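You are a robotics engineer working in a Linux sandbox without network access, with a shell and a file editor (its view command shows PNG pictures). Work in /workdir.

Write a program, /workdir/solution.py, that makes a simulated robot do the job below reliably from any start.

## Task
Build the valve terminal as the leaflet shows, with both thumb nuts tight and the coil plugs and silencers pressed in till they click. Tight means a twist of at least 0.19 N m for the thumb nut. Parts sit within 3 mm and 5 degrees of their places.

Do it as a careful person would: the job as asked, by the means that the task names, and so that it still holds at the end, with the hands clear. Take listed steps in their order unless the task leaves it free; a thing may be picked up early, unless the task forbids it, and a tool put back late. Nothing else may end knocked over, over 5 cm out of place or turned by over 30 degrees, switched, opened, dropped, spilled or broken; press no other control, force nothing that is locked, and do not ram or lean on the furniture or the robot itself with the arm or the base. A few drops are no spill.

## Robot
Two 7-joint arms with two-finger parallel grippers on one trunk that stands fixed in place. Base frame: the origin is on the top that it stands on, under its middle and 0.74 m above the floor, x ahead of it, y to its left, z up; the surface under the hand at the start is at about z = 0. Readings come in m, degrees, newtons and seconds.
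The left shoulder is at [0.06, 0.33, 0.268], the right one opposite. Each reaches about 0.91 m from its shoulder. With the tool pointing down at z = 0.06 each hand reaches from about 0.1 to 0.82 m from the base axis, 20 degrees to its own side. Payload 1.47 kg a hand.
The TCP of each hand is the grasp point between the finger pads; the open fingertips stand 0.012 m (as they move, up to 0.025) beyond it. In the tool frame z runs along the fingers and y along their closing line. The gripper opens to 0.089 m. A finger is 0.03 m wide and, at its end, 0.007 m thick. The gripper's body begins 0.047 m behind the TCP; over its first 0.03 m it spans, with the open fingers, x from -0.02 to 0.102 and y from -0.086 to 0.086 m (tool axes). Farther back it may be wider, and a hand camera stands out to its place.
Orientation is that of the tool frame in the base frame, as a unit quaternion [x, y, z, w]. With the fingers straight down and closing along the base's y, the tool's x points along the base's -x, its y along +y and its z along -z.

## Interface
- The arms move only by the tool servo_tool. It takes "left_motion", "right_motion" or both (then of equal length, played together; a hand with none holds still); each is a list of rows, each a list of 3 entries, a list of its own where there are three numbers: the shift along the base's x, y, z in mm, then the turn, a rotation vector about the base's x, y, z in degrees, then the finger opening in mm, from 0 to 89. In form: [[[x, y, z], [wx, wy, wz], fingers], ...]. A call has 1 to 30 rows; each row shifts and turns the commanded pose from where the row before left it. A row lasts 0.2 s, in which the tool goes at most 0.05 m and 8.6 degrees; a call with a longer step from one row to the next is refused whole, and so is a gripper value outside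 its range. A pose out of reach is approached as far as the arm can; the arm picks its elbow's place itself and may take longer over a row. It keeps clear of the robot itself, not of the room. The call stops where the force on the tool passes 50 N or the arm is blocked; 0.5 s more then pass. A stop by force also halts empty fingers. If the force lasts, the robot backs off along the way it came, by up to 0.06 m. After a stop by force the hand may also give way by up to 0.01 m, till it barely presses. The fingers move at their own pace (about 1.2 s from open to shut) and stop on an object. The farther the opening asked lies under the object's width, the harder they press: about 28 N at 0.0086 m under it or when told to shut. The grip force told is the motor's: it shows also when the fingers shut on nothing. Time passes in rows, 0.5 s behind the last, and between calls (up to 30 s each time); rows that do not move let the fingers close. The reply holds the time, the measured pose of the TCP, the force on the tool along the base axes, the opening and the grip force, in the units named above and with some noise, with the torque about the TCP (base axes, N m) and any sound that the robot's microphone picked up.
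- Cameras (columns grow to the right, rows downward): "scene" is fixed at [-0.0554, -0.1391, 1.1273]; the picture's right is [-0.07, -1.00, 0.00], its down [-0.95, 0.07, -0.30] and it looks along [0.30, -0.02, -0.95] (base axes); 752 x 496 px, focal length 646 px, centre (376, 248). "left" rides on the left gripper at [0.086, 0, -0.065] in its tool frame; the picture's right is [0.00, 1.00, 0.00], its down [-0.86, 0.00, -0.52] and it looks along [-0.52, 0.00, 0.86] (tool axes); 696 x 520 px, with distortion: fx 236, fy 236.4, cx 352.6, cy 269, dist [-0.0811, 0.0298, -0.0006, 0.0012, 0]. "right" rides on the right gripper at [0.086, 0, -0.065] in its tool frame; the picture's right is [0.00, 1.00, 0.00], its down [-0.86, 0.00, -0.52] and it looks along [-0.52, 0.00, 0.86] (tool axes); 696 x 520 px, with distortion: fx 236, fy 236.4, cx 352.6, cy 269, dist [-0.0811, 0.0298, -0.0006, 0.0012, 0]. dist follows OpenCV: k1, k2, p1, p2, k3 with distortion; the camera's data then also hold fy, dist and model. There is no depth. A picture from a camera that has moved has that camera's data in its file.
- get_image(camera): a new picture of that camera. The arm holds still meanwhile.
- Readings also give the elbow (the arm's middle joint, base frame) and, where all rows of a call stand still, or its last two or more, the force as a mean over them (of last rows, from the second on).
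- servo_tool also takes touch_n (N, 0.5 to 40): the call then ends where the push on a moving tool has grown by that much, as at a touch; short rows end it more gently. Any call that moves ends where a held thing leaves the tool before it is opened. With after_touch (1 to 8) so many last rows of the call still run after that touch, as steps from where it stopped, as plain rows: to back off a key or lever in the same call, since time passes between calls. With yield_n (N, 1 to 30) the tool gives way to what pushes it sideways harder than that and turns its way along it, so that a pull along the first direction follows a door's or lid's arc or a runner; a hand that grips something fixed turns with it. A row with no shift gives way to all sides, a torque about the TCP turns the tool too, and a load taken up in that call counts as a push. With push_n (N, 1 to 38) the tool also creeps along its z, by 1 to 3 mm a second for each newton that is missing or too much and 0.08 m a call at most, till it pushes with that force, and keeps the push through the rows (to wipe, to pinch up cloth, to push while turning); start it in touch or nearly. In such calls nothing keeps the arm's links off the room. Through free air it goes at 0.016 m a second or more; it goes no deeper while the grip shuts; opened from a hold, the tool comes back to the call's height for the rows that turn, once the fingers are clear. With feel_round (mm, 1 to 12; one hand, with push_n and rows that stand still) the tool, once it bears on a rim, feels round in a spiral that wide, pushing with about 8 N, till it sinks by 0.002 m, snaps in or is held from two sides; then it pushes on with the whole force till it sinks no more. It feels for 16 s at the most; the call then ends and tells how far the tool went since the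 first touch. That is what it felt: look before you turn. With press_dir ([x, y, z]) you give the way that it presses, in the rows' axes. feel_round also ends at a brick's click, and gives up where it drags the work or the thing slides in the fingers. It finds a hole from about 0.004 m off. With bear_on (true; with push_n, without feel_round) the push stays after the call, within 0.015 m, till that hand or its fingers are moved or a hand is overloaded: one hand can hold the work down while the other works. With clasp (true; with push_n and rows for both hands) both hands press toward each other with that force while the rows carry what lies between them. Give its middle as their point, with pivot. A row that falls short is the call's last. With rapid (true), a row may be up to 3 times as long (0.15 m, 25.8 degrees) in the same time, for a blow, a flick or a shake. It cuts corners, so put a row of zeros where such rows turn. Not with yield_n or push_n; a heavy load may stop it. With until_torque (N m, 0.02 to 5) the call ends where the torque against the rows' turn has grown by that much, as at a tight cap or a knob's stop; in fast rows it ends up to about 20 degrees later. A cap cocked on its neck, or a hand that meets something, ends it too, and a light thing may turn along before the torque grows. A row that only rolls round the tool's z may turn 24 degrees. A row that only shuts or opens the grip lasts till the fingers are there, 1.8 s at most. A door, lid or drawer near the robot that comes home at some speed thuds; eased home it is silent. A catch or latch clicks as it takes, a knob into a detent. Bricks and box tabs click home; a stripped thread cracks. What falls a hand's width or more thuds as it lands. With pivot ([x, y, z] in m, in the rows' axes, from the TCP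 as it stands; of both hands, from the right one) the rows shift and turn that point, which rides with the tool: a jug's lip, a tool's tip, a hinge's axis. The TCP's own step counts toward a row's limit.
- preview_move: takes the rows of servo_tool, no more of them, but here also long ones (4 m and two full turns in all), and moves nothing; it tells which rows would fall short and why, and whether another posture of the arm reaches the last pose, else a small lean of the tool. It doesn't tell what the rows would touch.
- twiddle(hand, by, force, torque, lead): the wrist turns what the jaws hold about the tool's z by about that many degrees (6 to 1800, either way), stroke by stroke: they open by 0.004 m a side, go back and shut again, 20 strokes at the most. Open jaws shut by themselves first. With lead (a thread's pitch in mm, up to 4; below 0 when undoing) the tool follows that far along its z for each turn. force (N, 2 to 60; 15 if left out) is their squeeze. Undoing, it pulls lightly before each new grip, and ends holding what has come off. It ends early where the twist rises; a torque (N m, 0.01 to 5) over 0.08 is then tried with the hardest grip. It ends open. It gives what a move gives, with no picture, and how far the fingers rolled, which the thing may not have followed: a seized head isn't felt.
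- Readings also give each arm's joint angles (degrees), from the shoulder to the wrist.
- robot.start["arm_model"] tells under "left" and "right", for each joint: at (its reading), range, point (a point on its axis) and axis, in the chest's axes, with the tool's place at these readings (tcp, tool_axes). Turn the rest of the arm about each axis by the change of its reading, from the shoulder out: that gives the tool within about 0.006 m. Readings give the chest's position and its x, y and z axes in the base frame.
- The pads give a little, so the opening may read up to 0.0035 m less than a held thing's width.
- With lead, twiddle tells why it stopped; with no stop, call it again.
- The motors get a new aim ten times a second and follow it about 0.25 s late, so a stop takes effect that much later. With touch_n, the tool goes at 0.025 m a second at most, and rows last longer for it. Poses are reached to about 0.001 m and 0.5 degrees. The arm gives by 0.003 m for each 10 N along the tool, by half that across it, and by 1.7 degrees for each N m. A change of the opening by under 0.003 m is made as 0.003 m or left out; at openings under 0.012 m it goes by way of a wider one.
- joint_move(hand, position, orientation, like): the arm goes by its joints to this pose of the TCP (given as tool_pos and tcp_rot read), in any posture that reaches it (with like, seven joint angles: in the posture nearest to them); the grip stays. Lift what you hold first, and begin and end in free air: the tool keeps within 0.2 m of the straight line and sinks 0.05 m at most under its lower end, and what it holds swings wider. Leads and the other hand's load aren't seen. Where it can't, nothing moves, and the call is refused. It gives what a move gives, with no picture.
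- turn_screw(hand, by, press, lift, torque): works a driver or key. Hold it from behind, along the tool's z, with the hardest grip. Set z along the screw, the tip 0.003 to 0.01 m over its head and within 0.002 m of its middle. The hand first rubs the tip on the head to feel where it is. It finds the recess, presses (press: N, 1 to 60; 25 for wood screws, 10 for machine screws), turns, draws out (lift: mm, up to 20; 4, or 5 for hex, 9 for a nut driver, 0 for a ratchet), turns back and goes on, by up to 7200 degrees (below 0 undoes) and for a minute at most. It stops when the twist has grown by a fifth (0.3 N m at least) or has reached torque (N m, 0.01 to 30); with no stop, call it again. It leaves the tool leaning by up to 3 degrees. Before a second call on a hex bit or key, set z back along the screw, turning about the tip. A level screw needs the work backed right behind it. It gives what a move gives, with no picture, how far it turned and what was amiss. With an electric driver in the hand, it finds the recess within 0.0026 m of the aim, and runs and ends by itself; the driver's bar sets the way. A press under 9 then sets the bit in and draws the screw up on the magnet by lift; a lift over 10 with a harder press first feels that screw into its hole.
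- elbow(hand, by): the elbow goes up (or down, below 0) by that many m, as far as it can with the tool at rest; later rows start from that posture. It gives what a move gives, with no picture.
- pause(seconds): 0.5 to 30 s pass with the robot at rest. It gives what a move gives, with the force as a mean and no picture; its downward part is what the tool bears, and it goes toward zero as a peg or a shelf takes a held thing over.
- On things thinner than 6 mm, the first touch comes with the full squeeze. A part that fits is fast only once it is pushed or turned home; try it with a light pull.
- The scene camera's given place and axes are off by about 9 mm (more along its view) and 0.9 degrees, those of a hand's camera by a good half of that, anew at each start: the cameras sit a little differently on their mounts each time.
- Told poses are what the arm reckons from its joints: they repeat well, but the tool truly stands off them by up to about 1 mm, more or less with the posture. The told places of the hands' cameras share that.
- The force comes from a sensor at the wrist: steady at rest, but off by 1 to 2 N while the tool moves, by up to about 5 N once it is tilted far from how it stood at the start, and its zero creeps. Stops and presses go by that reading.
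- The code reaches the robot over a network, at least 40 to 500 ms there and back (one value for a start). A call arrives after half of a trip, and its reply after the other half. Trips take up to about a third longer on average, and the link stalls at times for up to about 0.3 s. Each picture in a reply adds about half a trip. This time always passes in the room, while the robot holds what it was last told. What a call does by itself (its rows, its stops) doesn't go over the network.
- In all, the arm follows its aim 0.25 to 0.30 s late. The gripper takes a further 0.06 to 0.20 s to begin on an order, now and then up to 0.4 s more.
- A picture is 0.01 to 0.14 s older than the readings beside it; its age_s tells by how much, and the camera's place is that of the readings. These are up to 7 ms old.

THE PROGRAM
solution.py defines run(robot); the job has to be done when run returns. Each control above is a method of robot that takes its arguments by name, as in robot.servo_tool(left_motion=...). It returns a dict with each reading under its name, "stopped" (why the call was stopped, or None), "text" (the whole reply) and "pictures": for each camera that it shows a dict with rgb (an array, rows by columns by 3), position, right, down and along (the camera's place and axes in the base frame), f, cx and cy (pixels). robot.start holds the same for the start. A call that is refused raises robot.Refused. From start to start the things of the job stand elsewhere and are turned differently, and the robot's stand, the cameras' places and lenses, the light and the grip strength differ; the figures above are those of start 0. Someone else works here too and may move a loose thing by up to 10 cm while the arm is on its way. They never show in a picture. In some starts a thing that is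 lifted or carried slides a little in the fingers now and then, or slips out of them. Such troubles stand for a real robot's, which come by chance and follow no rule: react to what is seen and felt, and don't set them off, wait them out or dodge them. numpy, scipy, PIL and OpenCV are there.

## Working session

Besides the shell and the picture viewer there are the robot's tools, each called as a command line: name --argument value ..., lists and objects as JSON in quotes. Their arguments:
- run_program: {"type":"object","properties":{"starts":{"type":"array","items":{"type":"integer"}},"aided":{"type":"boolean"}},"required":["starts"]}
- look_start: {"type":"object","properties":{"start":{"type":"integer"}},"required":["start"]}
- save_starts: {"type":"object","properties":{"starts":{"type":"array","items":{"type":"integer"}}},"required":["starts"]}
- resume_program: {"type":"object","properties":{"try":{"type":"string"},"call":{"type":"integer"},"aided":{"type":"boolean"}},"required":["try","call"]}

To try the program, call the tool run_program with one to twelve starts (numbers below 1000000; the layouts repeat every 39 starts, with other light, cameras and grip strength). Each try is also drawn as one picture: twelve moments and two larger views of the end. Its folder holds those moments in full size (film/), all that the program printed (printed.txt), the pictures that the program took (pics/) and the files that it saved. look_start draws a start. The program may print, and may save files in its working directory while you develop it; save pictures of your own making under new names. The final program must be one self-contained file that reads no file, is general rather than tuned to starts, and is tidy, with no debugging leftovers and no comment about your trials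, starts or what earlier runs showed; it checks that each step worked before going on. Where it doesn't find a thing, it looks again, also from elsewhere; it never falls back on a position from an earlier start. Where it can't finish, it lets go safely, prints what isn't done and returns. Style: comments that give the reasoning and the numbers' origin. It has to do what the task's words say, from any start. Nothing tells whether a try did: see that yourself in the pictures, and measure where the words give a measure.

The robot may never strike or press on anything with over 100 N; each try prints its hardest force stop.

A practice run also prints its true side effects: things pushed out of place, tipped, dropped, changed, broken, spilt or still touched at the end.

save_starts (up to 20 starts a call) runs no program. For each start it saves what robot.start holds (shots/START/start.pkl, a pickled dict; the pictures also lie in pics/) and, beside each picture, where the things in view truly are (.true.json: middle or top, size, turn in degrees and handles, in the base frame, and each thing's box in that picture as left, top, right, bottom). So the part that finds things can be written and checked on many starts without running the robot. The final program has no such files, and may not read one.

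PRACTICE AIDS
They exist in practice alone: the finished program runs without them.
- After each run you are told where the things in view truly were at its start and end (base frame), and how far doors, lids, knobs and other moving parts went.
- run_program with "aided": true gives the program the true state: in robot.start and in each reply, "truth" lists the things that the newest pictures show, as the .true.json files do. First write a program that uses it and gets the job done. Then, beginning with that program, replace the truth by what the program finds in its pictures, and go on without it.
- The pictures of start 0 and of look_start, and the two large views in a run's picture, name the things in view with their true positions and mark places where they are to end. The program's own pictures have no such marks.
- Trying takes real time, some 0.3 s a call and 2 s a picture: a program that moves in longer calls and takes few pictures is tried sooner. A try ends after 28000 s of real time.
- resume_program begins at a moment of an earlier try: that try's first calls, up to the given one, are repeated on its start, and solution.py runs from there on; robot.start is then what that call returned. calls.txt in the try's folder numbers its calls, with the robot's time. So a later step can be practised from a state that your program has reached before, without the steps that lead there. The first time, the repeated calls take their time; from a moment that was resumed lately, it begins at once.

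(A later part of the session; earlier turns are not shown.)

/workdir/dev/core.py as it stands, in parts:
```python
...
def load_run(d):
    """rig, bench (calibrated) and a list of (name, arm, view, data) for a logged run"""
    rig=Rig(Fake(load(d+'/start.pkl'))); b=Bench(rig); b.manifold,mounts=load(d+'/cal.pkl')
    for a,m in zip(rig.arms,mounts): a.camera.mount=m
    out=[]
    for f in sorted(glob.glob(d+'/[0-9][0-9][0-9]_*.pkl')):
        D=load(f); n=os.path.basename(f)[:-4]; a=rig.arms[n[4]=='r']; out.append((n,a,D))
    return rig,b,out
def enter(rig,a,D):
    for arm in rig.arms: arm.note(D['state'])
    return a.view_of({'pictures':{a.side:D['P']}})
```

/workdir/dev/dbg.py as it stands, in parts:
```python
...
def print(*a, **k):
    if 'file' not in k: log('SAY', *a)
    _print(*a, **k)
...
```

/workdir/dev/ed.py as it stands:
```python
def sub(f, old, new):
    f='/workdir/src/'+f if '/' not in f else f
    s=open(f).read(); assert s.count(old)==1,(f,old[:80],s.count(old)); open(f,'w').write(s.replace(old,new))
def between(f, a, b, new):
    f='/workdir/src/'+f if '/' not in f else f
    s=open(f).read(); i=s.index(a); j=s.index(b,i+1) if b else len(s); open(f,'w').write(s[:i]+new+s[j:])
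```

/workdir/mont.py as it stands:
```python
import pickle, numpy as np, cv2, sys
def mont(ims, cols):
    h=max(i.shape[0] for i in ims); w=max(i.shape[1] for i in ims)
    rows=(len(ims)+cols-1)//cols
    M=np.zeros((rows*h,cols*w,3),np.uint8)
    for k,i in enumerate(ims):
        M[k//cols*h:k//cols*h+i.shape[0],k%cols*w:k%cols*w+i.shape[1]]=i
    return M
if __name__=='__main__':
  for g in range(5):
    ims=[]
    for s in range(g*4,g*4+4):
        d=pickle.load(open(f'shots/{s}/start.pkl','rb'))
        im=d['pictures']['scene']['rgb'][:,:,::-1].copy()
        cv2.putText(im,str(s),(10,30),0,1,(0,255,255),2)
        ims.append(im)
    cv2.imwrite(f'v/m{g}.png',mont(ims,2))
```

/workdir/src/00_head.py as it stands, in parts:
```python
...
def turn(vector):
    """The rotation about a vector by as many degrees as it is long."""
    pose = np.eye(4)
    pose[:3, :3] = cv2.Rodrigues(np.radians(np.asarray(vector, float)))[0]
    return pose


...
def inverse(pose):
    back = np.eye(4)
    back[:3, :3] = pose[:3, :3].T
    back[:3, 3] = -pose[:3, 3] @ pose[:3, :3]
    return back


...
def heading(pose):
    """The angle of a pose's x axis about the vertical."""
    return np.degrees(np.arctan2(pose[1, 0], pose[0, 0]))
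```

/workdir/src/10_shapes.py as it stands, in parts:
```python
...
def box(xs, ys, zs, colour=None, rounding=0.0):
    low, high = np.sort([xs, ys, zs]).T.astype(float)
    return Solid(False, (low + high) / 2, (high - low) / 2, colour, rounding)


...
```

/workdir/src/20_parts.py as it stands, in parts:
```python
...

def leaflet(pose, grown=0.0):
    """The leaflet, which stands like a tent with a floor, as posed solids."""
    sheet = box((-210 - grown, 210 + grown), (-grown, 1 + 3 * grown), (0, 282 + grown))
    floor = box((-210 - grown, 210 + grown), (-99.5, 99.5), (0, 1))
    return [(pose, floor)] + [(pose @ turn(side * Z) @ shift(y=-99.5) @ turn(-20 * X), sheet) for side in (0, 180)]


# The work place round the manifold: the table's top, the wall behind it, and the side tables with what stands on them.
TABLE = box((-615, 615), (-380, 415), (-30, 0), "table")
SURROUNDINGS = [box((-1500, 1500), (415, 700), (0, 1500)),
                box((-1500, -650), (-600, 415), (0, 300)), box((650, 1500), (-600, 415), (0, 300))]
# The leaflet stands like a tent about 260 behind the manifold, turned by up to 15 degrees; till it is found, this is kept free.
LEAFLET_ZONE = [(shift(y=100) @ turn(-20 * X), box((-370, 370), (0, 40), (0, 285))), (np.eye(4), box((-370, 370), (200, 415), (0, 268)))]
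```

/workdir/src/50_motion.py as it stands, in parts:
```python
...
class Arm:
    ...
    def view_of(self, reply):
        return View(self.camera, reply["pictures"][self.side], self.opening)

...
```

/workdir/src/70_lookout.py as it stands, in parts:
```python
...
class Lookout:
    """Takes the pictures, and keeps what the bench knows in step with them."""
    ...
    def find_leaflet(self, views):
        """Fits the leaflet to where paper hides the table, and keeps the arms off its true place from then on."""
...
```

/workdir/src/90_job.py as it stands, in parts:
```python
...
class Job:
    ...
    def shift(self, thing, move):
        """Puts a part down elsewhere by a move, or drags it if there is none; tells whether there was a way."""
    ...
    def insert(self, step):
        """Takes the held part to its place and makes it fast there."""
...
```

```bash
cd /workdir; cat src/80_handling.py; cat src/90_job.py
```

```text
# ---------------------------------------------------------------- picking up and putting down

def gap_between(kind, pose, other):
    """How far a part's middle is shifted (mm), and the part turned (degrees), from one pose to another."""
    to_middle = shift(*kind.shape.middle)
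    step = difference(pose @ to_middle, other @ to_middle)
    return length(step[:3]), length(step[3:])


class Hold:
    """A part between an arm's fingers, with its pose in the tool's frame."""

    def __init__(self, thing, move):
        self.thing, self.move, self.arm, self.shape = thing, move, move.arm, thing.kind.shape
        # Closing, the fingers centre the part and square it up; along their faces it stays as it lay.
        to_middle = shift(*self.shape.middle)
        planned = inverse(move.grasp.tool) @ to_middle
        step = difference(planned, inverse(self.arm.tool) @ thing.pose @ to_middle) * (1, 0, 1, 0, 1, 0)
        self.pose = moved(planned, step) @ inverse(to_middle)

    @property
    def lost(self):
        return self.arm.opening < self.move.grasp.width - 4.5  # the pads give by up to 3.5

    def measure(self, view):
        """Finds the part in the fingers, where it may have slid downward and outward, and gives its edges' support."""
        cover, slide = Obstacles((view.tool, solid) for solid in self.arm.cover(0)), unit(view.tool[:3, 2] - Z)
        axes = frame(np.cross(view.tool[:3, 1], slide), view.tool[:3, 1], slide, 0 * Z)
        # The camera lies in the plane that a part can swivel in, so only the long bar shows a swivel.
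        swivels = (0, -4, 4) if self.thing.kind is CLAMP else (0,)
        guesses = [shift(*(slid * slide)) @ view.tool @ turn(angle * Y) @ self.pose for slid in (0, 2, 4.5) for angle in swivels]
        fits = [best_fit(view, self.shape, some, cover, stiffness((0.05, 0.5, 0.5, 0.1, 0.05 + max(swivels), 0.1), axes))
                for some in (guesses[:1], guesses)]
        pose, backing = fits[int(fits[1][1] > fits[0][1] + 0.1)]
        self.pose = inverse(view.tool) @ pose
        self.arm.load = carry(self.pose, self.thing.kind.spheres)
        return backing


class Hands:
    """Takes parts from the table and puts them back on it."""

    def __init__(self, lookout):
        self.lookout, self.bench = lookout, lookout.bench
        self.hold = None

    def look_again(self, arm, thing):
        """Finds a part anew in this arm's picture, and gives it as it now lies; it has to be about where it was."""
        thing.sharpness = 0
        self.lookout.observe(arm, arm.look())
        near = [other for other in self.bench.loose(thing.kind) if length(other.middle - thing.middle) < 20]
        if not near:
            raise Setback(f"the {thing.kind.name} is no longer there")
        return min(near, key=lambda other: length(other.middle - thing.middle))

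    def approach(self, arm, access, tool):
        """Takes an empty hand over a pose of the tool."""
        with self.bench.barring(arm, tool):
            self.bench.send(arm, access.joints, access.opening)

    def pick(self, thing, move):
        """Takes a part and lifts it into free air."""
        bench, arm, kind, grasp = self.bench, move.arm, thing.kind, move.grasp
        self.approach(arm, move.pick, move.pick.pose @ grasp.tool)
        thing = self.look_again(arm, thing)
        pose = kind.twin_near(thing.pose, move.pick.pose)
        access = bench.access(arm, bench.space(arm, thing), kind, grasp, pose[None], PICK_GAPS)
        if access is None or gap_between(kind, move.pick.pose, pose)[1] > 20:
            raise Setback(f"the {kind.name} lies otherwise than it seemed")
        move, tool = move._replace(pick=access), pose @ grasp.tool
        if access.opening != move.pick.opening or abs(arm.asked - access.opening) > 0.5:
            arm.grip(access.opening)
        thing.sharpness = 0  # whatever comes of it, the next picture of it is to be read anew
        with bench.barring(arm, tool):
            arm.go(access.hover)
            arm.go(raised(tool, LIFT), touch_n=8)
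            arm.go(tool, pace=5, touch_n=8, rest=1)

        # Someone may have moved it meanwhile; if not, this closest look tells best how it will sit in the fingers.
        view, thing.pose = arm.look(), pose
        cover = Obstacles(self.lookout.scene(arm, view.tool, [other for other in bench.things if other is not thing], grown=0))
        if refine(view, thing, cover, stiffness((1.5, 1.5, 0.3, 0.2, 0.2, 3))) < 0.4:
            raise Setback(f"the {kind.name} is not between the fingers")
        arm.grip(0)
        if abs(arm.opening - grasp.width + 1.5) > 3:
            arm.grip(access.opening)
            raise Setback(f"the fingers did not close on the {kind.name} as they should")
        bench.things.remove(thing)
        self.hold = Hold(thing, move)
        arm.load = carry(self.hold.pose, kind.spheres)
        arm.go(raised(tool, LIFT), pace=12)
        arm.go(access.hover, pace=15)

    def carry_to(self, access):
        hold = self.hold
        try:
            self.bench.send(hold.arm, access.joints)
        except Setback:
            if not hold.lost:
                self.bench.barred.append((hold.arm.side, access.pose @ hold.move.grasp.tool))
            raise

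    def let_go(self, opening):
        """Opens the fingers; the part stays where the hand has it."""
        hold, self.hold = self.hold, None
        hold.thing.pose, hold.thing.sharpness = hold.arm.tool @ hold.pose, 0
        hold.arm.load = hold.arm.load[:0]
        self.bench.things.append(hold.thing)
        hold.arm.grip(opening)

    def set_down(self, access):
        """Puts the held part on the table, by touch."""
        hold, arm = self.hold, self.hold.arm
        self.carry_to(access)
        hold.measure(arm.look())
        # However the part sits in the fingers now, the hand keeps its planned tilt and only stops higher or lower.
        tool = access.pose @ hold.move.grasp.tool
        tool = raised(tool, max(-apply(tool @ hold.pose, hold.shape.edge_points)[:, 2].min(), -1))
        arm.go(raised(tool, LIFT), touch_n=8)
        arm.go(raised(tool, 6), touch_n=8)
        arm.servo(raised(tool, -3), pace=1.5, touch_n=3)
        if hold.lost:
            raise Setback(f"the {hold.thing.kind.name} slipped")
        self.let_go(access.opening)
        self.lookout.upset.add(hold.thing.kind)
        self.withdraw(arm)
        self.lookout.observe(arm, arm.look())

    def drag(self, thing, drag):
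        """Slides a part over the table, pressing on it with the shut fingertips, whose pads grip better than the table does."""
        arm, was = drag.arm, thing.middle
        self.approach(arm, drag.access, drag.access.pose)
        thing = self.look_again(arm, thing)
        if length(thing.middle - was) > 4:
            raise Setback(f"the {thing.kind.name} lies otherwise than it seemed")
        tool = shift(*(thing.middle - was)) @ drag.access.pose
        with self.bench.barring(arm, tool):
            arm.go(raised(tool, LIFT), touch_n=8)
            arm.go(raised(tool, 5), pace=5, touch_n=8)
        arm.servo(raised(tool, -8), pace=1.5, touch_n=3)
        arm.servo(raised(arm.aim, -1.5), rest=1)  # the arm gives, and so presses with some 5 N
        arm.servo(shift(*drag.way) @ arm.aim, pace=4, touch_n=15)
        thing.pose, thing.sharpness = shift(*((arm.tool - tool)[:3, 3] * (1, 1, 0))) @ thing.pose, 0
        self.withdraw(arm)
        self.lookout.observe(arm, arm.look())

    def withdraw(self, arm):
        """Takes a hand up into free air."""
        space, hand = self.bench.space(arm), hand_spheres(arm.opening)
        if space.for_hand(arm.tool[None], np.vstack([hand, arm.load]), FLOOR - MARGIN)[0] <= MARGIN:
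            above = raised(arm.aim, LIFT)
            hover = space.way_up(above, hand, arm.load)
            arm.servo(above, pace=12)
            arm.servo(raised(above, 70) if hover is None else hover)

    def recover(self):
        """After a setback: puts back what is still held, frees the hands, and looks at where it happened."""
        for _ in range(3):
            if self.hold and not self.hold.lost:
                try:
                    self.withdraw(self.hold.arm)
                    self.set_down(self.hold.move.pick)
                except Setback:
                    continue
        if self.hold and not self.hold.lost:  # no way back: down to whatever lies below, so that nothing falls
            arm = self.hold.arm
            arm.servo(raised(arm.aim, -arm.aim[2, 3]), pace=3, touch_n=4)
            self.let_go(arm.opening + 6)
        if self.hold:
            arm = self.hold.arm
            self.lookout.upset.add(self.hold.thing.kind)
            self.lookout.suspect(arm.tool[:3, 3], 3)
            self.hold, arm.load = None, arm.load[:0]
        for arm in self.bench.rig.arms:
            if not arm.parked:
                self.withdraw(arm)
                self.lookout.observe(arm, arm.look())
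# ---------------------------------------------------------------- the job

# A step of the leaflet: its part's place on the manifold, from how far above that the part slides on to it,
# and how far above it the part comes to rest: a nut on the thread's start, a push fit on its catch.
Step = namedtuple("Step", "name kind place depth rest")
BAR_FOOT, NUT_FOOT = DECK + 30, DECK + 40
STEPS = [Step(f"{kind.name} in station {number}", kind, shift(STATIONS[number - 1], 0, DECK), 6, 0)
         for number, kind in ((1, WHITE), (2, BLUE), (3, WHITE), (5, BLUE), (4, BLANK))]
STEPS += [Step("clamp bar", CLAMP, shift(0, STUDS[0][1], BAR_FOOT), STUD_TOP - BAR_FOOT + 1, 0)]
STEPS += [Step(f"{side} thumb nut", THUMB, shift(x, y, NUT_FOOT), STUD_TOP - NUT_FOOT, 6)
          for side, (x, y) in zip(("left", "right"), STUDS)]
STEPS += [Step(f"coil plug in station {number}", COIL_PLUG, shift(STATIONS[number - 1], COIL_Y, DECK + COIL_TOP), 7.5, 4)
          for number in (1, 2, 3, 5)]
STEPS += [Step(f"{side} silencer", MUFFLER, shift(x, y, PORT_TOP - STEM), STEM, 1.5) for side, (x, y) in zip(("left", "right"), PORTS)]

NUTS = [step for step in STEPS if step.kind is THUMB]
Task = namedtuple("Task", "name action step")

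PITCH = 1.0  # of the M6 studs
TIGHT = 0.26  # N m: the 0.19 that the task asks for, and a third more for the wrist's reading


@functools.lru_cache(maxsize=2)
def terminal(names):
    """The manifold with the parts of these steps on it, as one shape."""
    parts = [solid._replace(centre=solid.centre + step.place[:3, 3]) for step in STEPS if step.name in names
             for solid in step.kind.shape.solids]
    return Shape("terminal", MANIFOLD.solids + parts, spacing=1.5)


class Job:
    """Goes through the leaflet's steps, and checks each."""

    def __init__(self, robot):
        self.rig = Rig(robot)
        self.bench = Bench(self.rig)
        self.lookout = Lookout(self.bench)
        self.hands = Hands(self.lookout)
        self.fitted = {}  # the things in place, by their steps' names
        self.tasks = []
        for step in STEPS:
            self.tasks.append(Task(f"fitting the {step.name}", self.install, step))
            if step.kind in (COIL_PLUG, MUFFLER):
                self.tasks.append(Task(f"pressing in the {step.name}", self.press_home, step))
            if step is NUTS[-1]:  # a nut tightened alone would lever the bar's other end up, so they take turns
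                self.tasks += [Task(f"{verb} the {nut.name}", self.tighten, nut)
                               for verb, nut in zip(("tightening", "tightening", "retightening"), (step, *NUTS))]
        self.done = set()  # the tasks' names

    def left(self):
        return [task for task in self.tasks if task.name not in self.done]

    def build(self):
        self.lookout.begin()
        self.lookout.survey()
        for _ in range(8):
            if self.attempt(Task("making room", self.make_room, None)):
                break
        tries = Counter()
        while self.left():
            task = self.left()[0]
            tries[task.name] += 1
            if tries[task.name] > 16:
                raise Setback(f"{task.name} does not succeed")
            if self.attempt(task):
                self.done.add(task.name)

    def attempt(self, task):
        """Has one go at a task, and clears up if that fails; tells whether the task is done."""
        try:
            return task.action(task.step)
        except Setback as setback:
            print(f"{task.name}: {setback}")
            self.hands.recover()
            return False

    def finish(self):
        """Lets go and takes both hands well away."""
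        if self.bench.manifold is not None:
            self.hands.recover()
            for arm in self.rig.arms:
                with contextlib.suppress(Setback):  # an arm that finds no way stays where it is, in free air
                    arm.travel(arm.parking, self.bench.space(arm))

    # ------------------------------------------------ getting a part to its place

    def make_room(self, _):
        """Moves one part that the growing terminal would hem in into the open; tells whether there was none."""
        bench, last = self.bench, {step.kind: index for index, step in enumerate(STEPS)}
        for thing in [thing for thing in bench.things if thing.kind in last]:
            later = [(bench.manifold @ step.place, solid) for step in STEPS[:last[thing.kind]] for solid in step.kind.shape.solids]
            near = Obstacles([(bench.manifold, SKYLINE)]).clearance(carry(thing.pose, thing.kind.spheres), 100) < 100
            if near and later and bench.hemmed_in(thing, later):
                if self.lookout.inspect(thing):
                    return False
                if self.shift(thing, bench.plan(thing, bench.manifold @ STEPS[last[thing.kind]].place, put_downs=(1,))):
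                    return False
        return True

    def shift(self, thing, move):
        """Puts a part down elsewhere by a move, or drags it if there is none; tells whether there was a way."""
        if move:
            self.hands.pick(thing, move)
            self.hands.set_down(move.place)
        elif move := self.bench.plan_drag(thing):
            self.hands.drag(thing, move)
        return bool(move)

    def install(self, step):
        """Makes one move towards a step; tells whether its part is in place now."""
        bench, goal = self.bench, self.bench.manifold @ step.place
        things = sorted(self.lookout.find(step.kind), key=lambda thing: length(thing.middle - goal[:3, 3]))
        easy = [(thing, move) for thing in things if (move := bench.plan(thing, goal, (0,))) and move_cost(move) < AWKWARD]
        others = ((thing, move) for thing in things if (move := bench.plan(thing, goal)))
        for thing, move in itertools.chain(sorted(easy, key=lambda plan: move_cost(plan[1])), others, zip(things, itertools.repeat(None))):
            if self.lookout.inspect(thing):
                return False
            if move and move.fits:
                self.hands.pick(thing, move)
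                self.insert(step)
                return True
            if self.shift(thing, move):
                return False
        bench.barred.clear()
        raise Setback(f"there is no way to get hold of the {step.kind.name}")

    def manifold_in(self, arm, view, step, extra=()):
        """The manifold's pose as this picture shows it round a step's place, which cancels the errors of arm and camera."""
        shape = terminal(frozenset(self.fitted) - {step.name}).around(step.place[:3, 3], 100 + step.kind.shape.bounds.half[0])
        loose = [solid for thing in self.bench.things if not thing.fitted for solid in thing.solids]
        cover = Obstacles([(view.tool, solid) for solid in arm.cover(1.5)] + loose + list(extra))
        return fit_pose(shape, self.bench.manifold, [(view, cover)], stiffness((0.8, 0.8, 0.5, 0.15, 0.15, 0.15)), (5, 4, 3, 2, 1.5, 1.5))

    def aim(self, step):
        """The tool's pose that puts the held part in its place, from one picture that shows both."""
        hold, arm = self.hands.hold, self.hands.hold.arm
        view = arm.look()
        if hold.lost or hold.measure(view) < 0.3:
            raise Setback(f"the {step.kind.name} does not sit well in the fingers")
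        manifold = self.manifold_in(arm, view, step, [(view.tool @ hold.pose, solid) for solid in hold.shape.solids])
        tool = manifold @ inverse(self.bench.manifold) @ hold.move.place.pose @ inverse(hold.pose)
        # The planned pose has room; one that makes up for a slide may not.
        way = np.array([raised(tool, height) for height in (0, 8, 16, 30)])
        if (self.bench.space(arm).for_hand(way, hand_spheres(hold.move.grasp.width)).min() < -1
                or length(difference(tool, hold.move.place.pose @ hold.move.grasp.tool)[3:]) > 20):
            raise Setback(f"the {step.kind.name} has slid too far in the fingers")
        return tool

    def insert(self, step):
        """Takes the held part to its place and makes it fast there."""
        hands, hold, arm = self.hands, self.hands.hold, self.hands.hold.arm
        hands.carry_to(hold.move.place)
        self.rig.heard = ""
        tool = self.aim(step)
        arm.go(raised(tool, max(LIFT, step.depth + 12)), touch_n=8)
        for _ in range(3):
            arm.go(raised(tool, step.depth + 8), touch_n=8, rest=1)
            tool = self.aim(step)
            arm.go(raised(tool, step.depth + 3), touch_n=8, rest=1)
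            if self.seat(step, arm, tool):
                break
            if hold.lost:
                raise Setback(f"the {step.kind.name} slipped")
            arm.servo(raised(arm.aim, step.depth + 8 + tool[2, 3] - arm.aim[2, 3]), pace=8)
        else:
            raise Setback(f"the {step.kind.name} does not go in")
        hands.let_go(hold.move.place.opening)
        if step.kind is THUMB:
            self.run_down(step, arm, hold.thing, tool)
        hands.withdraw(arm)
        height = self.locate(step, arm, hold.thing)
        if abs(height - step.rest * (step.kind is not THUMB)) > 2.5:
            raise Setback(f"the {step.kind.name} stands {height:.1f} mm off its seat")
        hold.thing.pose, hold.thing.fitted = self.bench.manifold @ step.place, True
        self.fitted[step.name] = hold.thing

    def seat(self, step, arm, tool):
        """Lowers the part by touch and feels for its way in if it stands on a rim; tells whether it came to rest."""
        arm.servo(raised(arm.aim, -step.depth - 8), pace=2, touch_n=5)
        if arm.tool[2, 3] - tool[2, 3] > step.rest + 1.5 and not self.hands.hold.lost:
            arm.servo(rest=3, push_n=8, feel_round=3, press_dir=[0, 0, -1])
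        # A valve that has swivelled by 4 degrees in the fingers stays 2 mm high till it is let go.
        return not self.hands.hold.lost and arm.tool[2, 3] - tool[2, 3] < step.rest + min(3.5, 0.55 * (step.depth - step.rest))

    def locate(self, step, arm, thing):
        """Looks for a part that was let go on its place; gives how high it stands above its seat."""
        view, shape = arm.look(), step.kind.shape
        manifold = self.manifold_in(arm, view, step)
        cover = Obstacles(self.lookout.scene(arm, view.tool, [other for other in self.bench.things if other is not thing], grown=1))
        place = manifold @ step.place
        guesses = [raised(place, height) for height in np.arange(0, step.depth + 2, 3)]
        pose, backing = best_fit(view, shape, guesses, cover, stiffness((0.3, 0.3, 3, 0.5, 0.5, 0.5)))
        if backing < 0.45:
            self.lose(step, thing)
        thing.pose = self.bench.manifold @ inverse(manifold) @ pose
        return pose[2, 3] - place[2, 3]

    def lose(self, step, thing):
        """Gives up a part that has left its place, so that it is searched for round there."""
        self.bench.things.remove(thing)
        self.lookout.upset.add(step.kind)
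        self.lookout.suspect(thing.middle, 3)
        raise Setback(f"the {step.kind.name} is not on its place")

    # ------------------------------------------------ the nuts

    def twiddle(self, arm, degrees, **options):
        reply = self.rig.call("twiddle", hand=arm.side, by=degrees, force=15, lead=PITCH * np.sign(degrees), **options)
        arm.aim, arm.asked = arm.tool, arm.opening
        return reply

    def run_down(self, step, arm, thing, tool):
        """Turns a nut down its stud till it is just clear of the bar."""
        for _ in range(6):
            height = self.locate(step, arm, thing)
            if height < 0.9:
                return
            here = shift(*(tool[:3, 3] - arm.tool[:3, 3])) @ arm.tool  # over the stud, however the wrist is rolled
            arm.go(raised(here, height), pace=5, rest=1)
            if self.twiddle(arm, max(90, 360 * min(height - 0.3, 4) / PITCH))["stopped"] and height < 5:
                return

    def come_over(self, step, grasps, gap):
        """Brings a hand plumb over a part on its place; gives the arm and the tool's pose for one of these grasps."""
        bench, thing = self.bench, self.fitted[step.name]
        options = [(access.cost + grasp.cost + 20 * arm.parked, arm, grasp, access) for arm in self.rig.arms for grasp in grasps
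                   if (access := bench.access(arm, bench.space(arm, thing, parked=True), step.kind, grasp, thing.pose[None], (gap,)))]
        if not options:
            bench.barred.clear()
            raise Setback("neither hand gets at it")
        _, arm, grasp, access = min(options, key=lambda option: option[0])
        self.hands.approach(arm, access, access.pose @ grasp.tool)
        tool = self.manifold_in(arm, arm.look(), step, thing.solids) @ step.place @ grasp.tool
        with self.bench.barring(arm, tool):
            arm.go(raised(tool, LIFT), touch_n=8)
        return arm, tool

    def tighten(self, step):
        arm, tool = self.come_over(step, [THUMB.fitting[0]._replace(tool=twin @ THUMB.fitting[0].tool) for twin in THUMB.twins[::3]], 6)
        arm.go(raised(tool, 1), pace=5, touch_n=8, rest=1)
        for _ in range(5):
            reply = self.twiddle(arm, 720, torque=TIGHT)
            # It is tight once a fresh grip meets the whole torque without turning it any further.
            if "rose to the torque" in (reply["stopped"] or "") and reply["fingers rolled"] < 45:
                self.hands.withdraw(arm)
                return True
        raise Setback("it does not get tight")

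    # ------------------------------------------------ the push fits

    def press_home(self, step):
        """Presses a plug or silencer in with the shut fingertips, which unlike a grip leave it free to line itself up."""
        thing, top = self.fitted[step.name], 2 * step.kind.shape.middle
        arm, tool = self.come_over(step, pinch(top, -Z, X, 0) + pinch(top, -Z, Y, 0), 0)
        for force in (22, 30, 36):  # push fits take up to 30 N
            arm.go(raised(tool, step.rest + 6), pace=5, touch_n=8)
            if not arm.servo(raised(tool, -7), pace=2, touch_n=3):
                del self.fitted[step.name]
                self.done -= {task.name for task in self.tasks if task.step is step}
                self.lose(step, thing)
            arm.press(force, yield_n=2)
            if clicked := "snap" in self.rig.heard:
                break
        height = arm.tool[2, 3] - tool[2, 3]
        self.hands.withdraw(arm)
        if height < (2.5 if clicked else 1.5):
            return True
        # It has jammed askew; a squeeze from either side sets it upright.
        for closing in X, Y:
            arm, tool = self.come_over(step, pinch(top - 14 * Z, -Z, closing, step.kind.fitting[0].width), 3)
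            arm.go(raised(tool, height), pace=5, touch_n=8, rest=1)
            opening = arm.asked
            arm.grip(0)
            arm.grip(opening)
            self.hands.withdraw(arm)
        raise Setback(f"it stays {height:.1f} mm high")


def run(robot):
    job = Job(robot)
    try:
        job.build()
    except Setback as setback:
        print(f"Stopped: {setback}. Not done: {', '.join(task.name for task in job.left())}.")
    job.finish()
```

```bash
cd /workdir; cat dev/dbg.py; echo ------; cat dev/core.py; echo -----; cat dev/simplan.py; echo ----; cat dev/ed.py; cat lg.sh; cat dev/t42.py; cat dev/t47.py; ls; ls dev
```

```text
import pickle, os, time, traceback
np.set_printoptions(suppress=True, precision=2, linewidth=250)
LOG = open('log.txt', 'w')
def log(*a): print(*a, file=LOG, flush=True)
SKIP = ('left_', 'right_', 'chest', 't:', 'left joints', 'right joints')
G = dict(n=0, pics=0, truth=[], job=None, t0=time.time())
_call = Rig.call
def _logged(self, control, **a):
    try: r = _call(self, control, **a)
    except self.robot.Refused as e:
        G['n'] += 1; log('   REFUSED', control, e, np.round(a.get('like', 0))); raise
    G['n'] += 1
    if r.get('truth') is not None and r.get('pictures'): G['truth'] = r['truth']
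    keys = {k: v for k, v in r.items() if not k.startswith(SKIP) and not k.startswith('stopped') and k not in ('text', 'pictures', 'truth', 't', 'stopped', 'taken')}
    side = a.get('hand') or a.get('camera') or ('left' if 'left_motion' in a else 'right')
    arm = self.arms[side == 'right']
    opts = {k: v for k, v in a.items() if not k.endswith('_motion') and k not in ('position', 'orientation', 'like', 'hand', 'camera', 'press_dir')}
    extra = 'dq %.1f' % np.abs(arm.joints - a['like']).max() if control == 'joint_move' else ''
    if control == 'get_image':
        G['pics'] += 1; job = G['job']; P = dict(r['pictures'][side]); P['rgb'] = cv2.imencode('.png', np.asarray(P['rgb'], np.uint8))[1]
        h = job.hands.hold
        pickle.dump(dict(P=P, truth=r.get('truth'), state={k: v for k, v in self.arms[0].readings.items() if k not in ('pictures', 'truth', 'text', 'arm_model')},
                         things=[(t.kind.name, t.pose, t.fitted, t.sharpness, t.trust) for t in job.bench.things], fitted=list(job.fitted), n=G['n'],
                         hold=h and (h.thing.kind.name, h.pose, tuple(h.move.grasp))), open('%03d_%s.pkl' % (G['pics'], side[0]), 'wb'))
        log('  #%d PIC %03d_%s' % (G['n'], G['pics'], side[0]), 'by', traceback.extract_stack()[-3].name); return r
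    log('  #%d %.0fs %s %s' % (G['n'], self.arms[0].readings['t'], control[:5], side[0]), opts or '', arm.tool[:3, 3].round(1), 'F', arm.force, 'w %.1f' % arm.opening, 'T', arm.torque, 'q', arm.joints.round().astype(int), 'dR', difference(G.get('ref', arm.tool), arm.tool)[3:].round(1) if control != 'joint_move' and 'ref' in G else '', (r.get('stopped') or '')[:70], keys or '', extra)
    return r
Rig.call = _logged
def wrap(cls, name, after=None, before=None):
    old = getattr(cls, name)
    def new(self, *a, **k):
        b = before(self, *a, **k) if before else None
        r = old(self, *a, **k)
        if after: after(self, r, b, *a, **k)
        return r
    setattr(cls, name, new)
def truth_near(c, d=20): return [(u['name'][-6:], (1000 * np.array(u['centre']) - c).round(1), u['yaw'], u['tilt']) for u in G['truth'] if length(1000 * np.array(u['centre']) - c) < d]
def _begun(self, *a):
    b = self.bench; pickle.dump((b.manifold, [x.camera.mount for x in b.rig.arms]), open('cal.pkl', 'wb')); pickle.dump(self.sheets[0][0], open('tent.pkl', 'wb'))
    log('BEGUN M', b.manifold[:2, 3], round(heading(b.manifold), 1), len(self.sightings), 'tent', self.sheets[0][0][:2, 3], [difference(x.camera.told_mount, x.camera.mount) for x in b.rig.arms])
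wrap(Lookout, 'begin', _begun)
def _obs(self, r, b, arm, view):
    old, t0 = b; now = self.bench.things
    f = lambda t: '%s(%.0f,%.0f,%.0f|%.0f s%.1f t%.1f)' % (t.kind.name.replace('silencer holder', 'holder')[:5], *t.middle, heading(t.pose), t.sharpness, t.trust)
    log('   obs %d things %.1fs' % (len(now), time.time() - t0), ' '.join('-' + f(t) for t in old if t not in now and not any(length(u.middle - t.middle) < 8 and u.kind is t.kind for u in now)), ' '.join('+' + f(t) for t in now if t not in old))
wrap(Lookout, 'observe', _obs, lambda self, *a: (list(self.bench.things), time.time()))
wrap(Lookout, 'search', None, lambda self: log('SEARCH'))
wrap(Lookout, 'inspect', lambda self, r, b, t: r and log('INSPECTED', t.kind.name, t.middle))
wrap(Hands, 'drag', lambda self, r, b, t, d: log('   truth after', truth_near(b, 80)), lambda self, t, d: (log('DRAG', t.kind.name, t.middle.round(), d.arm.side, 'way', d.way.round(), 'tool z', d.access.pose[:3, 2], 'cost %.0f' % d.access.cost), t.middle)[1])
wrap(Job, 'attempt', lambda self, r, b, task: log('DONE' if r else 'AGAIN', task.name, '%.0fs' % self.rig.arms[0].readings['t']))
wrap(Hands, 'pick', None, lambda self, t, m: log('PICK', t.kind.name, t.middle.round(), m.arm.side, 'fits' if m.fits else 'STAGE to %s' % m.place.pose[:3, 3].round(), 'cost %.0f %.0f %.0f' % (m.grasp.cost, m.pick.cost, m.place.cost), 'real %.0f' % (time.time() - G['t0'])))
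def _held(self, r, b, thing, move):
    tm = shift(*self.shape.middle); log('   hold vs plan', difference(inverse(move.grasp.tool) @ tm, self.pose @ tm))
wrap(Hold, '__init__', _held)
def _meas(self, r, b, view):
    tm = shift(*self.shape.middle); log('   measure %.2f' % r, difference(b @ tm, self.pose @ tm), 'truth', truth_near(apply(view.tool @ self.pose, self.shape.middle)))
wrap(Hold, 'measure', _meas, lambda self, v: self.pose)
wrap(Job, 'manifold_in', lambda self, r, b, arm, view, step, *a: log('   manifold', difference(self.bench.manifold @ step.place, r @ step.place)))
wrap(Job, 'seat', lambda self, r, b, step, arm, tool: log('SEAT', step.name, r, 'from', b, 'to', difference(tool, arm.tool)), lambda self, step, arm, tool: (G.update(ref=tool), difference(tool, arm.tool))[1])
wrap(Job, 'come_over', lambda self, r, b, *a: G.update(ref=r[1]))
wrap(Hands, 'withdraw', lambda *a: G.pop('ref', 0))
wrap(Job, 'locate', lambda self, r, b, step, arm, thing: log('   locate %.1f b %.2f' % (r, G['backing']), truth_near(apply(self.bench.manifold @ step.place, step.kind.shape.middle))))
_bf = best_fit
def best_fit(*a):
    r = _bf(*a); G['backing'] = r[1]; return r
_refine = refine
def refine(view, thing, cover, prior):
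    p = thing.middle; r = _refine(view, thing, cover, prior)
    if prior is not ON_TABLE: log('   low %.2f' % r, thing.middle - p, 'truth', truth_near(thing.middle))
    return r
_print = print
def print(*a, **k):
    if 'file' not in k: log('SAY', *a)
    _print(*a, **k)
wrap(Job, '__init__', lambda self, r, b, robot: (G.update(job=self), pickle.dump(robot.start, open('start.pkl', 'wb'))))
_run = run
def run(robot):
    try: _run(robot)
    except Exception: log(traceback.format_exc()); raise
    finally: print('real %.0f cpu %.0f sim %.0f calls %d pics %d fitted %d' % (time.time() - G['t0'], time.process_time(), G['job'].rig.arms[0].readings['t'], G['n'], G['pics'], len(G['job'].fitted)))
------
import sys,glob,pickle,json,time,os
sys.path.insert(0,'/workdir/dev'); sys.path.insert(0,'/workdir')
for _f in sorted(glob.glob('/workdir/src/*.py')): exec(compile(open(_f).read(),_f,'exec'))
from mont import mont
np.set_printoptions(suppress=True,precision=2,linewidth=200)
def load(f):
    d=pickle.load(open(f,'rb'))
    if isinstance(d,dict) and 'P' in d and np.ndim(d['P']['rgb'])<3: d['P']['rgb']=cv2.imdecode(d['P']['rgb'],1)
    return d
def tool_of(st,h):
    T=shift(*(1000*np.array(st[h+'_tool_pos']))); T[:3,:3]=Rotation.from_quat(st[h+'_tcp_rot']).as_matrix(); return T
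def start_view(s,h):
    d=load(f'/workdir/shots/{s}/start.pkl'); T=tool_of(d,h); c=Camera(d['pictures'][h],T)
    return View(c,d['pictures'][h],1000*d[h+'_grip_width'])
def file_view(f,cam,h):
    d=load(f); return View(cam,d['P'],1000*d['state'][h+'_grip_width'])
NOTHING=Obstacles([])
def overlay(view,items,scale=1,around=None,size=None,cover=NOTHING,gamma=0.8):
    im=(255*(np.clip(view.rgb[:,:,::-1],0,255)/255)**gamma).astype(np.uint8); o=np.zeros(2)
    if around is not None:
        c=view.pixels(np.array([around]))[0]; o=np.round(c-np.array(size)/2)
        im=cv2.warpAffine(im,np.array([[1,0,-o[0]],[0,1,-o[1]]],float),tuple(size))
    im=cv2.resize(im,None,fx=scale,fy=scale,interpolation=cv2.INTER_CUBIC)
    for shape,pose in items:
        p=apply(pose,shape.outline(apply(inverse(pose),view.eye))[0])
        if len(p)==0: continue
        p=p[~cover.hide(view.eye,p-2*unit(p-view.eye),0.6)]
        if len(p)==0: continue
        for u in (view.pixels(p)-o+0.5)*scale-0.5:
            if np.abs(u).max()<1e4: cv2.circle(im,tuple(np.round(u).astype(int)),0 if scale<2 else 1,(0,255,0),-1)
    return cv2.rotate(im,cv2.ROTATE_180)
def label(im,t): cv2.putText(im,t,(4,14),0,0.45,(0,255,255),1); return im
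def truth_pose(t):
    n=t['name']; c=1000*np.array(t['centre'])
    return c,t['yaw'],t['tilt']
class Fake:
    def __init__(self,start): self.start=start
    class Refused(Exception): pass
def load_run(d):
    """rig, bench (calibrated) and a list of (name, arm, view, data) for a logged run"""
    rig=Rig(Fake(load(d+'/start.pkl'))); b=Bench(rig); b.manifold,mounts=load(d+'/cal.pkl')
    for a,m in zip(rig.arms,mounts): a.camera.mount=m
    out=[]
    for f in sorted(glob.glob(d+'/[0-9][0-9][0-9]_*.pkl')):
        D=load(f); n=os.path.basename(f)[:-4]; a=rig.arms[n[4]=='r']; out.append((n,a,D))
    return rig,b,out
def enter(rig,a,D):
    for arm in rig.arms: arm.note(D['state'])
    return a.view_of({'pictures':{a.side:D['P']}})
-----
from core import *
KN={'blanking block':BLANK,'clamp bar':CLAMP,'thumb nut':THUMB,'coil plug':COIL_PLUG,'silencer':MUFFLER,'silencer holder':STAND}
def layout(s,rng):
    rig=Rig(Fake(load(f'/workdir/shots/{s}/start.pkl'))); b=Bench(rig); lo=Lookout(b)
    f=f'/workdir/shots/{s}/M.pkl'
    if os.path.exists(f): b.manifold=load(f)
    else:
        runs=sorted(glob.glob(f'/workdir/runs/*_start{s}/cal.pkl'))
        if runs: b.manifold=load(runs[-1])[0]
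        else:
            for a in rig.arms: lo.sight(a,a.view_of(rig.robot.start))
        pickle.dump(b.manifold,open(f,'wb'))
    T={}
    for g in glob.glob(f'/workdir/shots/{s}/pics/*.true.json'):
        for t in json.load(open(g))['things']: T[t['name'],tuple(t['centre'])]=t
    b.fixtures=[(b.manifold,x) for x in SURROUNDINGS]; vs=list(rng.permutation(4)); tent=None
    for t in T.values():
        c=1000*np.array(t['centre']); n=t['name']; P=shift(c[0],c[1],0)@turn(t['yaw']*Z)
        if n=='leaflet': tent=P; continue
        k=KN.get(n) or (WHITE,BLUE)[vs.pop()%2]
        if k is COIL_PLUG: P=P@turn(90*Z)
        P0=P
        for _ in range(50):
            if k is MUFFLER: P=P0@turn(rng.uniform(0,360)*Z)
            P=P@k.rests[0]; m=apply(P,k.shape.middle); P=shift(*((c-m)*(1,1,0)))@P
            if k is not MUFFLER or free(b,Thing(k,P),P): break
        b.things.append(Thing(k,P))
    if tent is None: tent=b.manifold@shift(0,265,0)
    b.fixtures+=leaflet(tent,6)
    for a in rig.arms: a.choose_parking(b.space(a,parked=True)); a.joints=a.parking
    return rig,b
def free(b,t,P,margin=0.5):
    body=[(np.eye(4),s) for a in b.rig.arms for s in TRUNK+a.chain.column]
    return Obstacles(b.solids(t)+body).clearance(carry(P,t.kind.spheres))>margin
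def disturb(b,t,rng,fall,radius=100):
    for _ in range(100):
        r=rng.integers(len(t.kind.rests)) if fall else 0
        d=radius*np.sqrt(rng.random())*spoke(rng.uniform(0,7))
        P=shift(*(t.middle*(1,1,0)+d))@turn(rng.uniform(0,360)*Z)@t.kind.rests[r]
        if free(b,t,P) and abs(apply(inverse(b.manifold),P[:3,3])[1])<360: t.pose=P; return r
def drive(b,m,check):
    if not check: return True
    a=m.arm; o=b.rig.other(a); o.joints=o.parking
    try:
        b.space(a).route(a.joints,m.pick.joints,hand_spheres(m.pick.opening),np.zeros((0,7)))
        th=check; load_=carry(inverse(m.grasp.tool),th.kind.spheres)
        b.space(a,th).route(m.pick.joints,m.place.joints,np.vstack([hand_spheres(m.grasp.width),load_]),np.zeros((0,7)))
    except Setback: return False
    a.joints=m.place.joints; return True
def job(s,seed,mode,verbose=False,routes=True):
    rng=np.random.default_rng(seed); rig,b=layout(s,rng); out=[]; J=Job(rig.robot); J.bench=b; J.rig=rig; early=[]
    J.lookout.inspect=lambda t: False
    def shift_(t,m):
        if m: early.append((t.kind.name,'put')); t.pose=m.place.pose; return True
        d=b.plan_drag(t); early.append((t.kind.name,'drag %s lean %.0f'%(d.way.round(),np.degrees(np.arccos(-d.access.pose[2,2]))) if d else 'none'))
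        if d: t.pose=shift(*d.way)@t.pose
        return bool(d)
    J.shift=shift_; t0=time.time()
    for _ in range(8*(not mode)):
        if J.make_room(None): break
    if early: print(s,'early',early,'%.0fs'%(time.time()-t0),flush=True)
    for step in STEPS:
        goal=b.manifold@step.place; things=sorted(b.loose(step.kind),key=lambda t:length(t.middle-goal[:3,3]))
        if not things: continue
        r=0
        if mode: things=things[:1]; r=disturb(b,things[0],rng,mode=='fall')
        p0=things[0].middle; t0=time.time(); moves=[]; ok=False
        for n in range(5):
            t,m=choose(b,things,goal)
            if m is None:
                t=things[0]; d=b.plan_drag(t)
                if not d: break
                d.arm.joints=d.arm.parking; b.rig.other(d.arm).joints=b.rig.other(d.arm).parking
                try: b.space(d.arm).route(d.arm.joints,d.access.joints,hand_spheres(0),np.zeros((0,7)))
                except Setback: moves.append('noroute-drag'); b.barred.append((d.arm.side,d.access.pose)); continue
                t.pose=shift(*d.way)@t.pose; moves.append('drag %s %s lean %.0f c%.0f'%(d.arm.side[0],d.way.round(),np.degrees(np.arccos(-d.access.pose[2,2])),d.access.cost)); continue
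            if not drive(b,m,routes and t):
                moves.append('noroute'); b.barred.append((m.arm.side,m.pick.pose@m.grasp.tool)); continue
            moves.append('%s%s%s %.0f+%.0f+%.0f'%(m.arm.side[0],'F' if m.pick.joints[5]<0 else '','' if m.fits else '>',m.grasp.cost,m.pick.cost,m.place.cost))
            if m.fits: ok=True; break
            t.pose=m.place.pose; things=[t]
        t=t or things[0]; t.pose,t.fitted=goal,True; b.barred.clear()
        out.append((s,step.kind.name,r,ok,moves,time.time()-t0,p0))
        if verbose or not ok or len(moves)>2 or 'drag' in str(moves) or time.time()-t0>25: print(s,seed,step.name,'rest',r,p0.round(),apply(inverse(b.manifold),p0).round(),ok,moves,'%.1fs'%(time.time()-t0),flush=True)
    return out
def choose(b,things,goal):
    plans=[(t,b.plan(t,goal,(0,))) for t in things]
    plans=sorted(((t,m) for t,m in plans if m and move_cost(m)<AWKWARD),key=lambda p:move_cost(p[1]))
    for t,m in itertools.chain(plans,((t,b.plan(t,goal)) for t in things)):
        if m: return t,m
    return None,None
if __name__=='__main__':
    mode=sys.argv[1] if sys.argv[1]!='-' else None; R=[]
    for s in eval(sys.argv[2]): R+=job(s,int(sys.argv[3])+s,mode,len(sys.argv)>4)
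    import collections
    print('n',len(R),'fail',sum(not r[3] for r in R),'moves',collections.Counter(len(r[4]) for r in R),'flipped',sum('F' in m for r in R for m in r[4]),'noroute',sum(m=='noroute' for r in R for m in r[4]),'time %.1f max %.1f'%(np.mean([r[5] for r in R]),max(r[5] for r in R)))
    pickle.dump(R,open('/tmp/R_%s_%s.pkl'%(mode,sys.argv[2].replace(' ','')),'wb'))
----
def sub(f, old, new):
    f='/workdir/src/'+f if '/' not in f else f
    s=open(f).read(); assert s.count(old)==1,(f,old[:80],s.count(old)); open(f,'w').write(s.replace(old,new))
def between(f, a, b, new):
    f='/workdir/src/'+f if '/' not in f else f
    s=open(f).read(); i=s.index(a); j=s.index(b,i+1) if b else len(s); open(f,'w').write(s[:i]+new+s[j:])
#!/bin/bash
for d in runs/$1*; do f=$d/log.txt; echo "== $d"
grep -vE "^  #" $f | cut -c1-${2:-200}; grep -E "left the|reach|sound|passed its|blocked" $f | cut -c1-300; done
from core import *
for d in sorted(glob.glob('runs/%s_*'%sys.argv[1])):
    if not os.path.exists(d+'/tent.pkl'): continue
    T=load(d+'/tent.pkl'); s=int(d.split('start')[1]); t=None
    for f in sorted(glob.glob(d+'/0[0-2]*.pkl')):
        for u in load(f)['truth'] or []:
            if u['name']=='leaflet': t=u
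        if t: break
    M=load(d+'/cal.pkl')[0]
    P=shift(*(1000*np.array(t['centre'])*(1,1,0)))@turn(t['yaw']*Z)
    print(s,'est in true frame',(inverse(P)@T)[:2,3].round(),round(heading(inverse(P)@T)),'true in M',(inverse(M)@P)[:2,3].round(),round(heading(inverse(M)@P)),t['size'],t['centre'][2])
from core import *
KK={k.name:k for k in KINDS}
ims=[]
for c in sys.argv[2:]:
    s,pic=c.split(':')[:2]
    rig,b,out=load_run(f'runs/{s}')
    i=[k for k,o in enumerate(out) if o[0].startswith(pic)][0]; n,a,D=out[i]; v=enter(rig,a,D)
    things=out[min(i+1,len(out)-1)][2]['things']
    ims.append(label(overlay(v,[(KK[t[0]].shape,t[1]) for t in things],float(sys.argv[1])),c))
    print(c,[(u['name'],(1000*np.array(u['centre'])).round().tolist(),u['yaw'],u['tilt']) for u in D['truth'] or [] if length(1000*np.array(u['centre'])-v.tool[:3,3])<140])
cv2.imwrite('v/out.png',mont(ims,2))
build.py
dev
lg.sh
mont.py
pics
runs
shots
solution.py
src
start0
v
ba.py
ba1.pkl
ba2.py
cal1.pkl
cal1r.pkl
col.pkl
col1.py
colplot.py
colplot2.py
colstat.py
core.py
dbg.py
devlib.py
dims.py
dims2.py
dims3.py
dims4.py
ed.py
fm.py
leaf.py
leaf2.py
man.pkl
mech1.py
mech2.py
mech3.py
recal.py
rect.py
rows0.pkl
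rows1.pkl
selfc.py
show.py
simplan.py
t1.py
t10.py
t11.py
t12.py
t13.py
t14.py
t15.py
t16.py
t17.py
t18.py
t19.py
t2.py
t20.py
t21.py
t22.py
t23.py
t24.py
t25.py
t26.py
t27.py
t3.py
t30.py
t31.py
t32.py
t33.py
t34.py
t4.py
t40.py
t41.py
t42.py
t43.py
t44.py
t45.py
t46.py
t47.py
t48.py
t5.py
t6.py
t7.py
t8.py
t9.py
truthfit.py
und.py
x1.py
x2.py
xlib.py
```

```bash
cd /workdir; cp -r src /tmp/src_025; cat > /tmp/e1.py <<'EOF'
import sys; sys.path.insert(0,'dev')
from ed import *
between('20_parts.py','def leaflet(pose','# The work place round','''def leaflet(pose, grown=0.0):
    """The leaflet as posed solids: its floor, the sheet that leans back from the floor's front, and the prop behind that."""
    floor = box((-210 - grown, 210 + grown), (-99.5, 99.5), (0, 1))
    sheet = box((-210 - grown, 210 + grown), (-grown, 4 + 2 * grown), (0, 304 + grown))
    prop = box((-150 - grown, 150 + grown), (45, 96 + grown), (0, 255 + grown))
    return [(pose, floor), (pose @ shift(y=-99.5) @ turn(-30 * X), sheet), (pose, prop)]


''')
sub('20_parts.py','# The leaflet stands like a tent about 260','# The leaflet stands about 260')
EOF
python /tmp/e1.py; cat > dev/t50.py <<'EOF'
from core import *
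# refit the leaflet from the logged first views, against the truth
for d in sorted(glob.glob('runs/%s_*'%sys.argv[1])):
    rig,b,out=load_run(d); lo=Lookout(b); t=None; views=[(a,a.view_of(rig.robot.start)) for a in rig.arms]
    for n,a,D in out:
        for u in D['truth'] or []:
            if u['name']=='leaflet': t=t or u
    for n,a,D in out:
        if D['things']: break
        views.append((a,enter(rig,a,D)))
    t0=time.time(); lo.find_leaflet(views); T=lo.sheets[0][0]; M=b.manifold
    P=shift(*(1000*np.array(t['centre'])*(1,1,0)))@turn(t['yaw']*Z)
    print(d[-7:],len(views),'est in true frame',(inverse(P)@T)[:2,3].round(),round(heading(inverse(P)@T),1),'true in M',(inverse(M)@P)[:2,3].round(),round(heading(inverse(M)@P)),'%.0fs'%(time.time()-t0),flush=True)
EOF
export OMP_NUM_THREADS=1; python dev/t50.py 025
```

```text
_start0 8 est in true frame [-2.  5.] 0.1 true in M [ 78. 271.] 7 2s
_start1 8 est in true frame [-5.  4.] -0.2 true in M [-31. 261.] 6 2s
start11 8 est in true frame [0. 4.] 0.7 true in M [-31. 260.] -3 2s
start12 8 est in true frame [1. 4.] 0.5 true in M [-18. 257.] 0 2s
start13 8 est in true frame [-2.  3.] -0.1 true in M [ 29. 266.] 4 2s
start15 8 est in true frame [-0.  3.] 1.1 true in M [ -8. 230.] 0 2s
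start17 8 est in true frame [5. 3.] -0.0 true in M [-84. 267.] -9 2s
start18 8 est in true frame [1. 4.] -0.1 true in M [-84. 248.] 15 2s
_start2 8 est in true frame [3. 3.] 0.0 true in M [-81. 259.] -5 2s
_start3 8 est in true frame [-2.  3.] 0.1 true in M [  2. 265.] 8 2s
_start4 8 est in true frame [-4.  5.] -0.0 true in M [139. 240.] 0 2s
_start5 9 est in true frame [-1.  4.] 0.3 true in M [ -9. 275.] 7 2s
```

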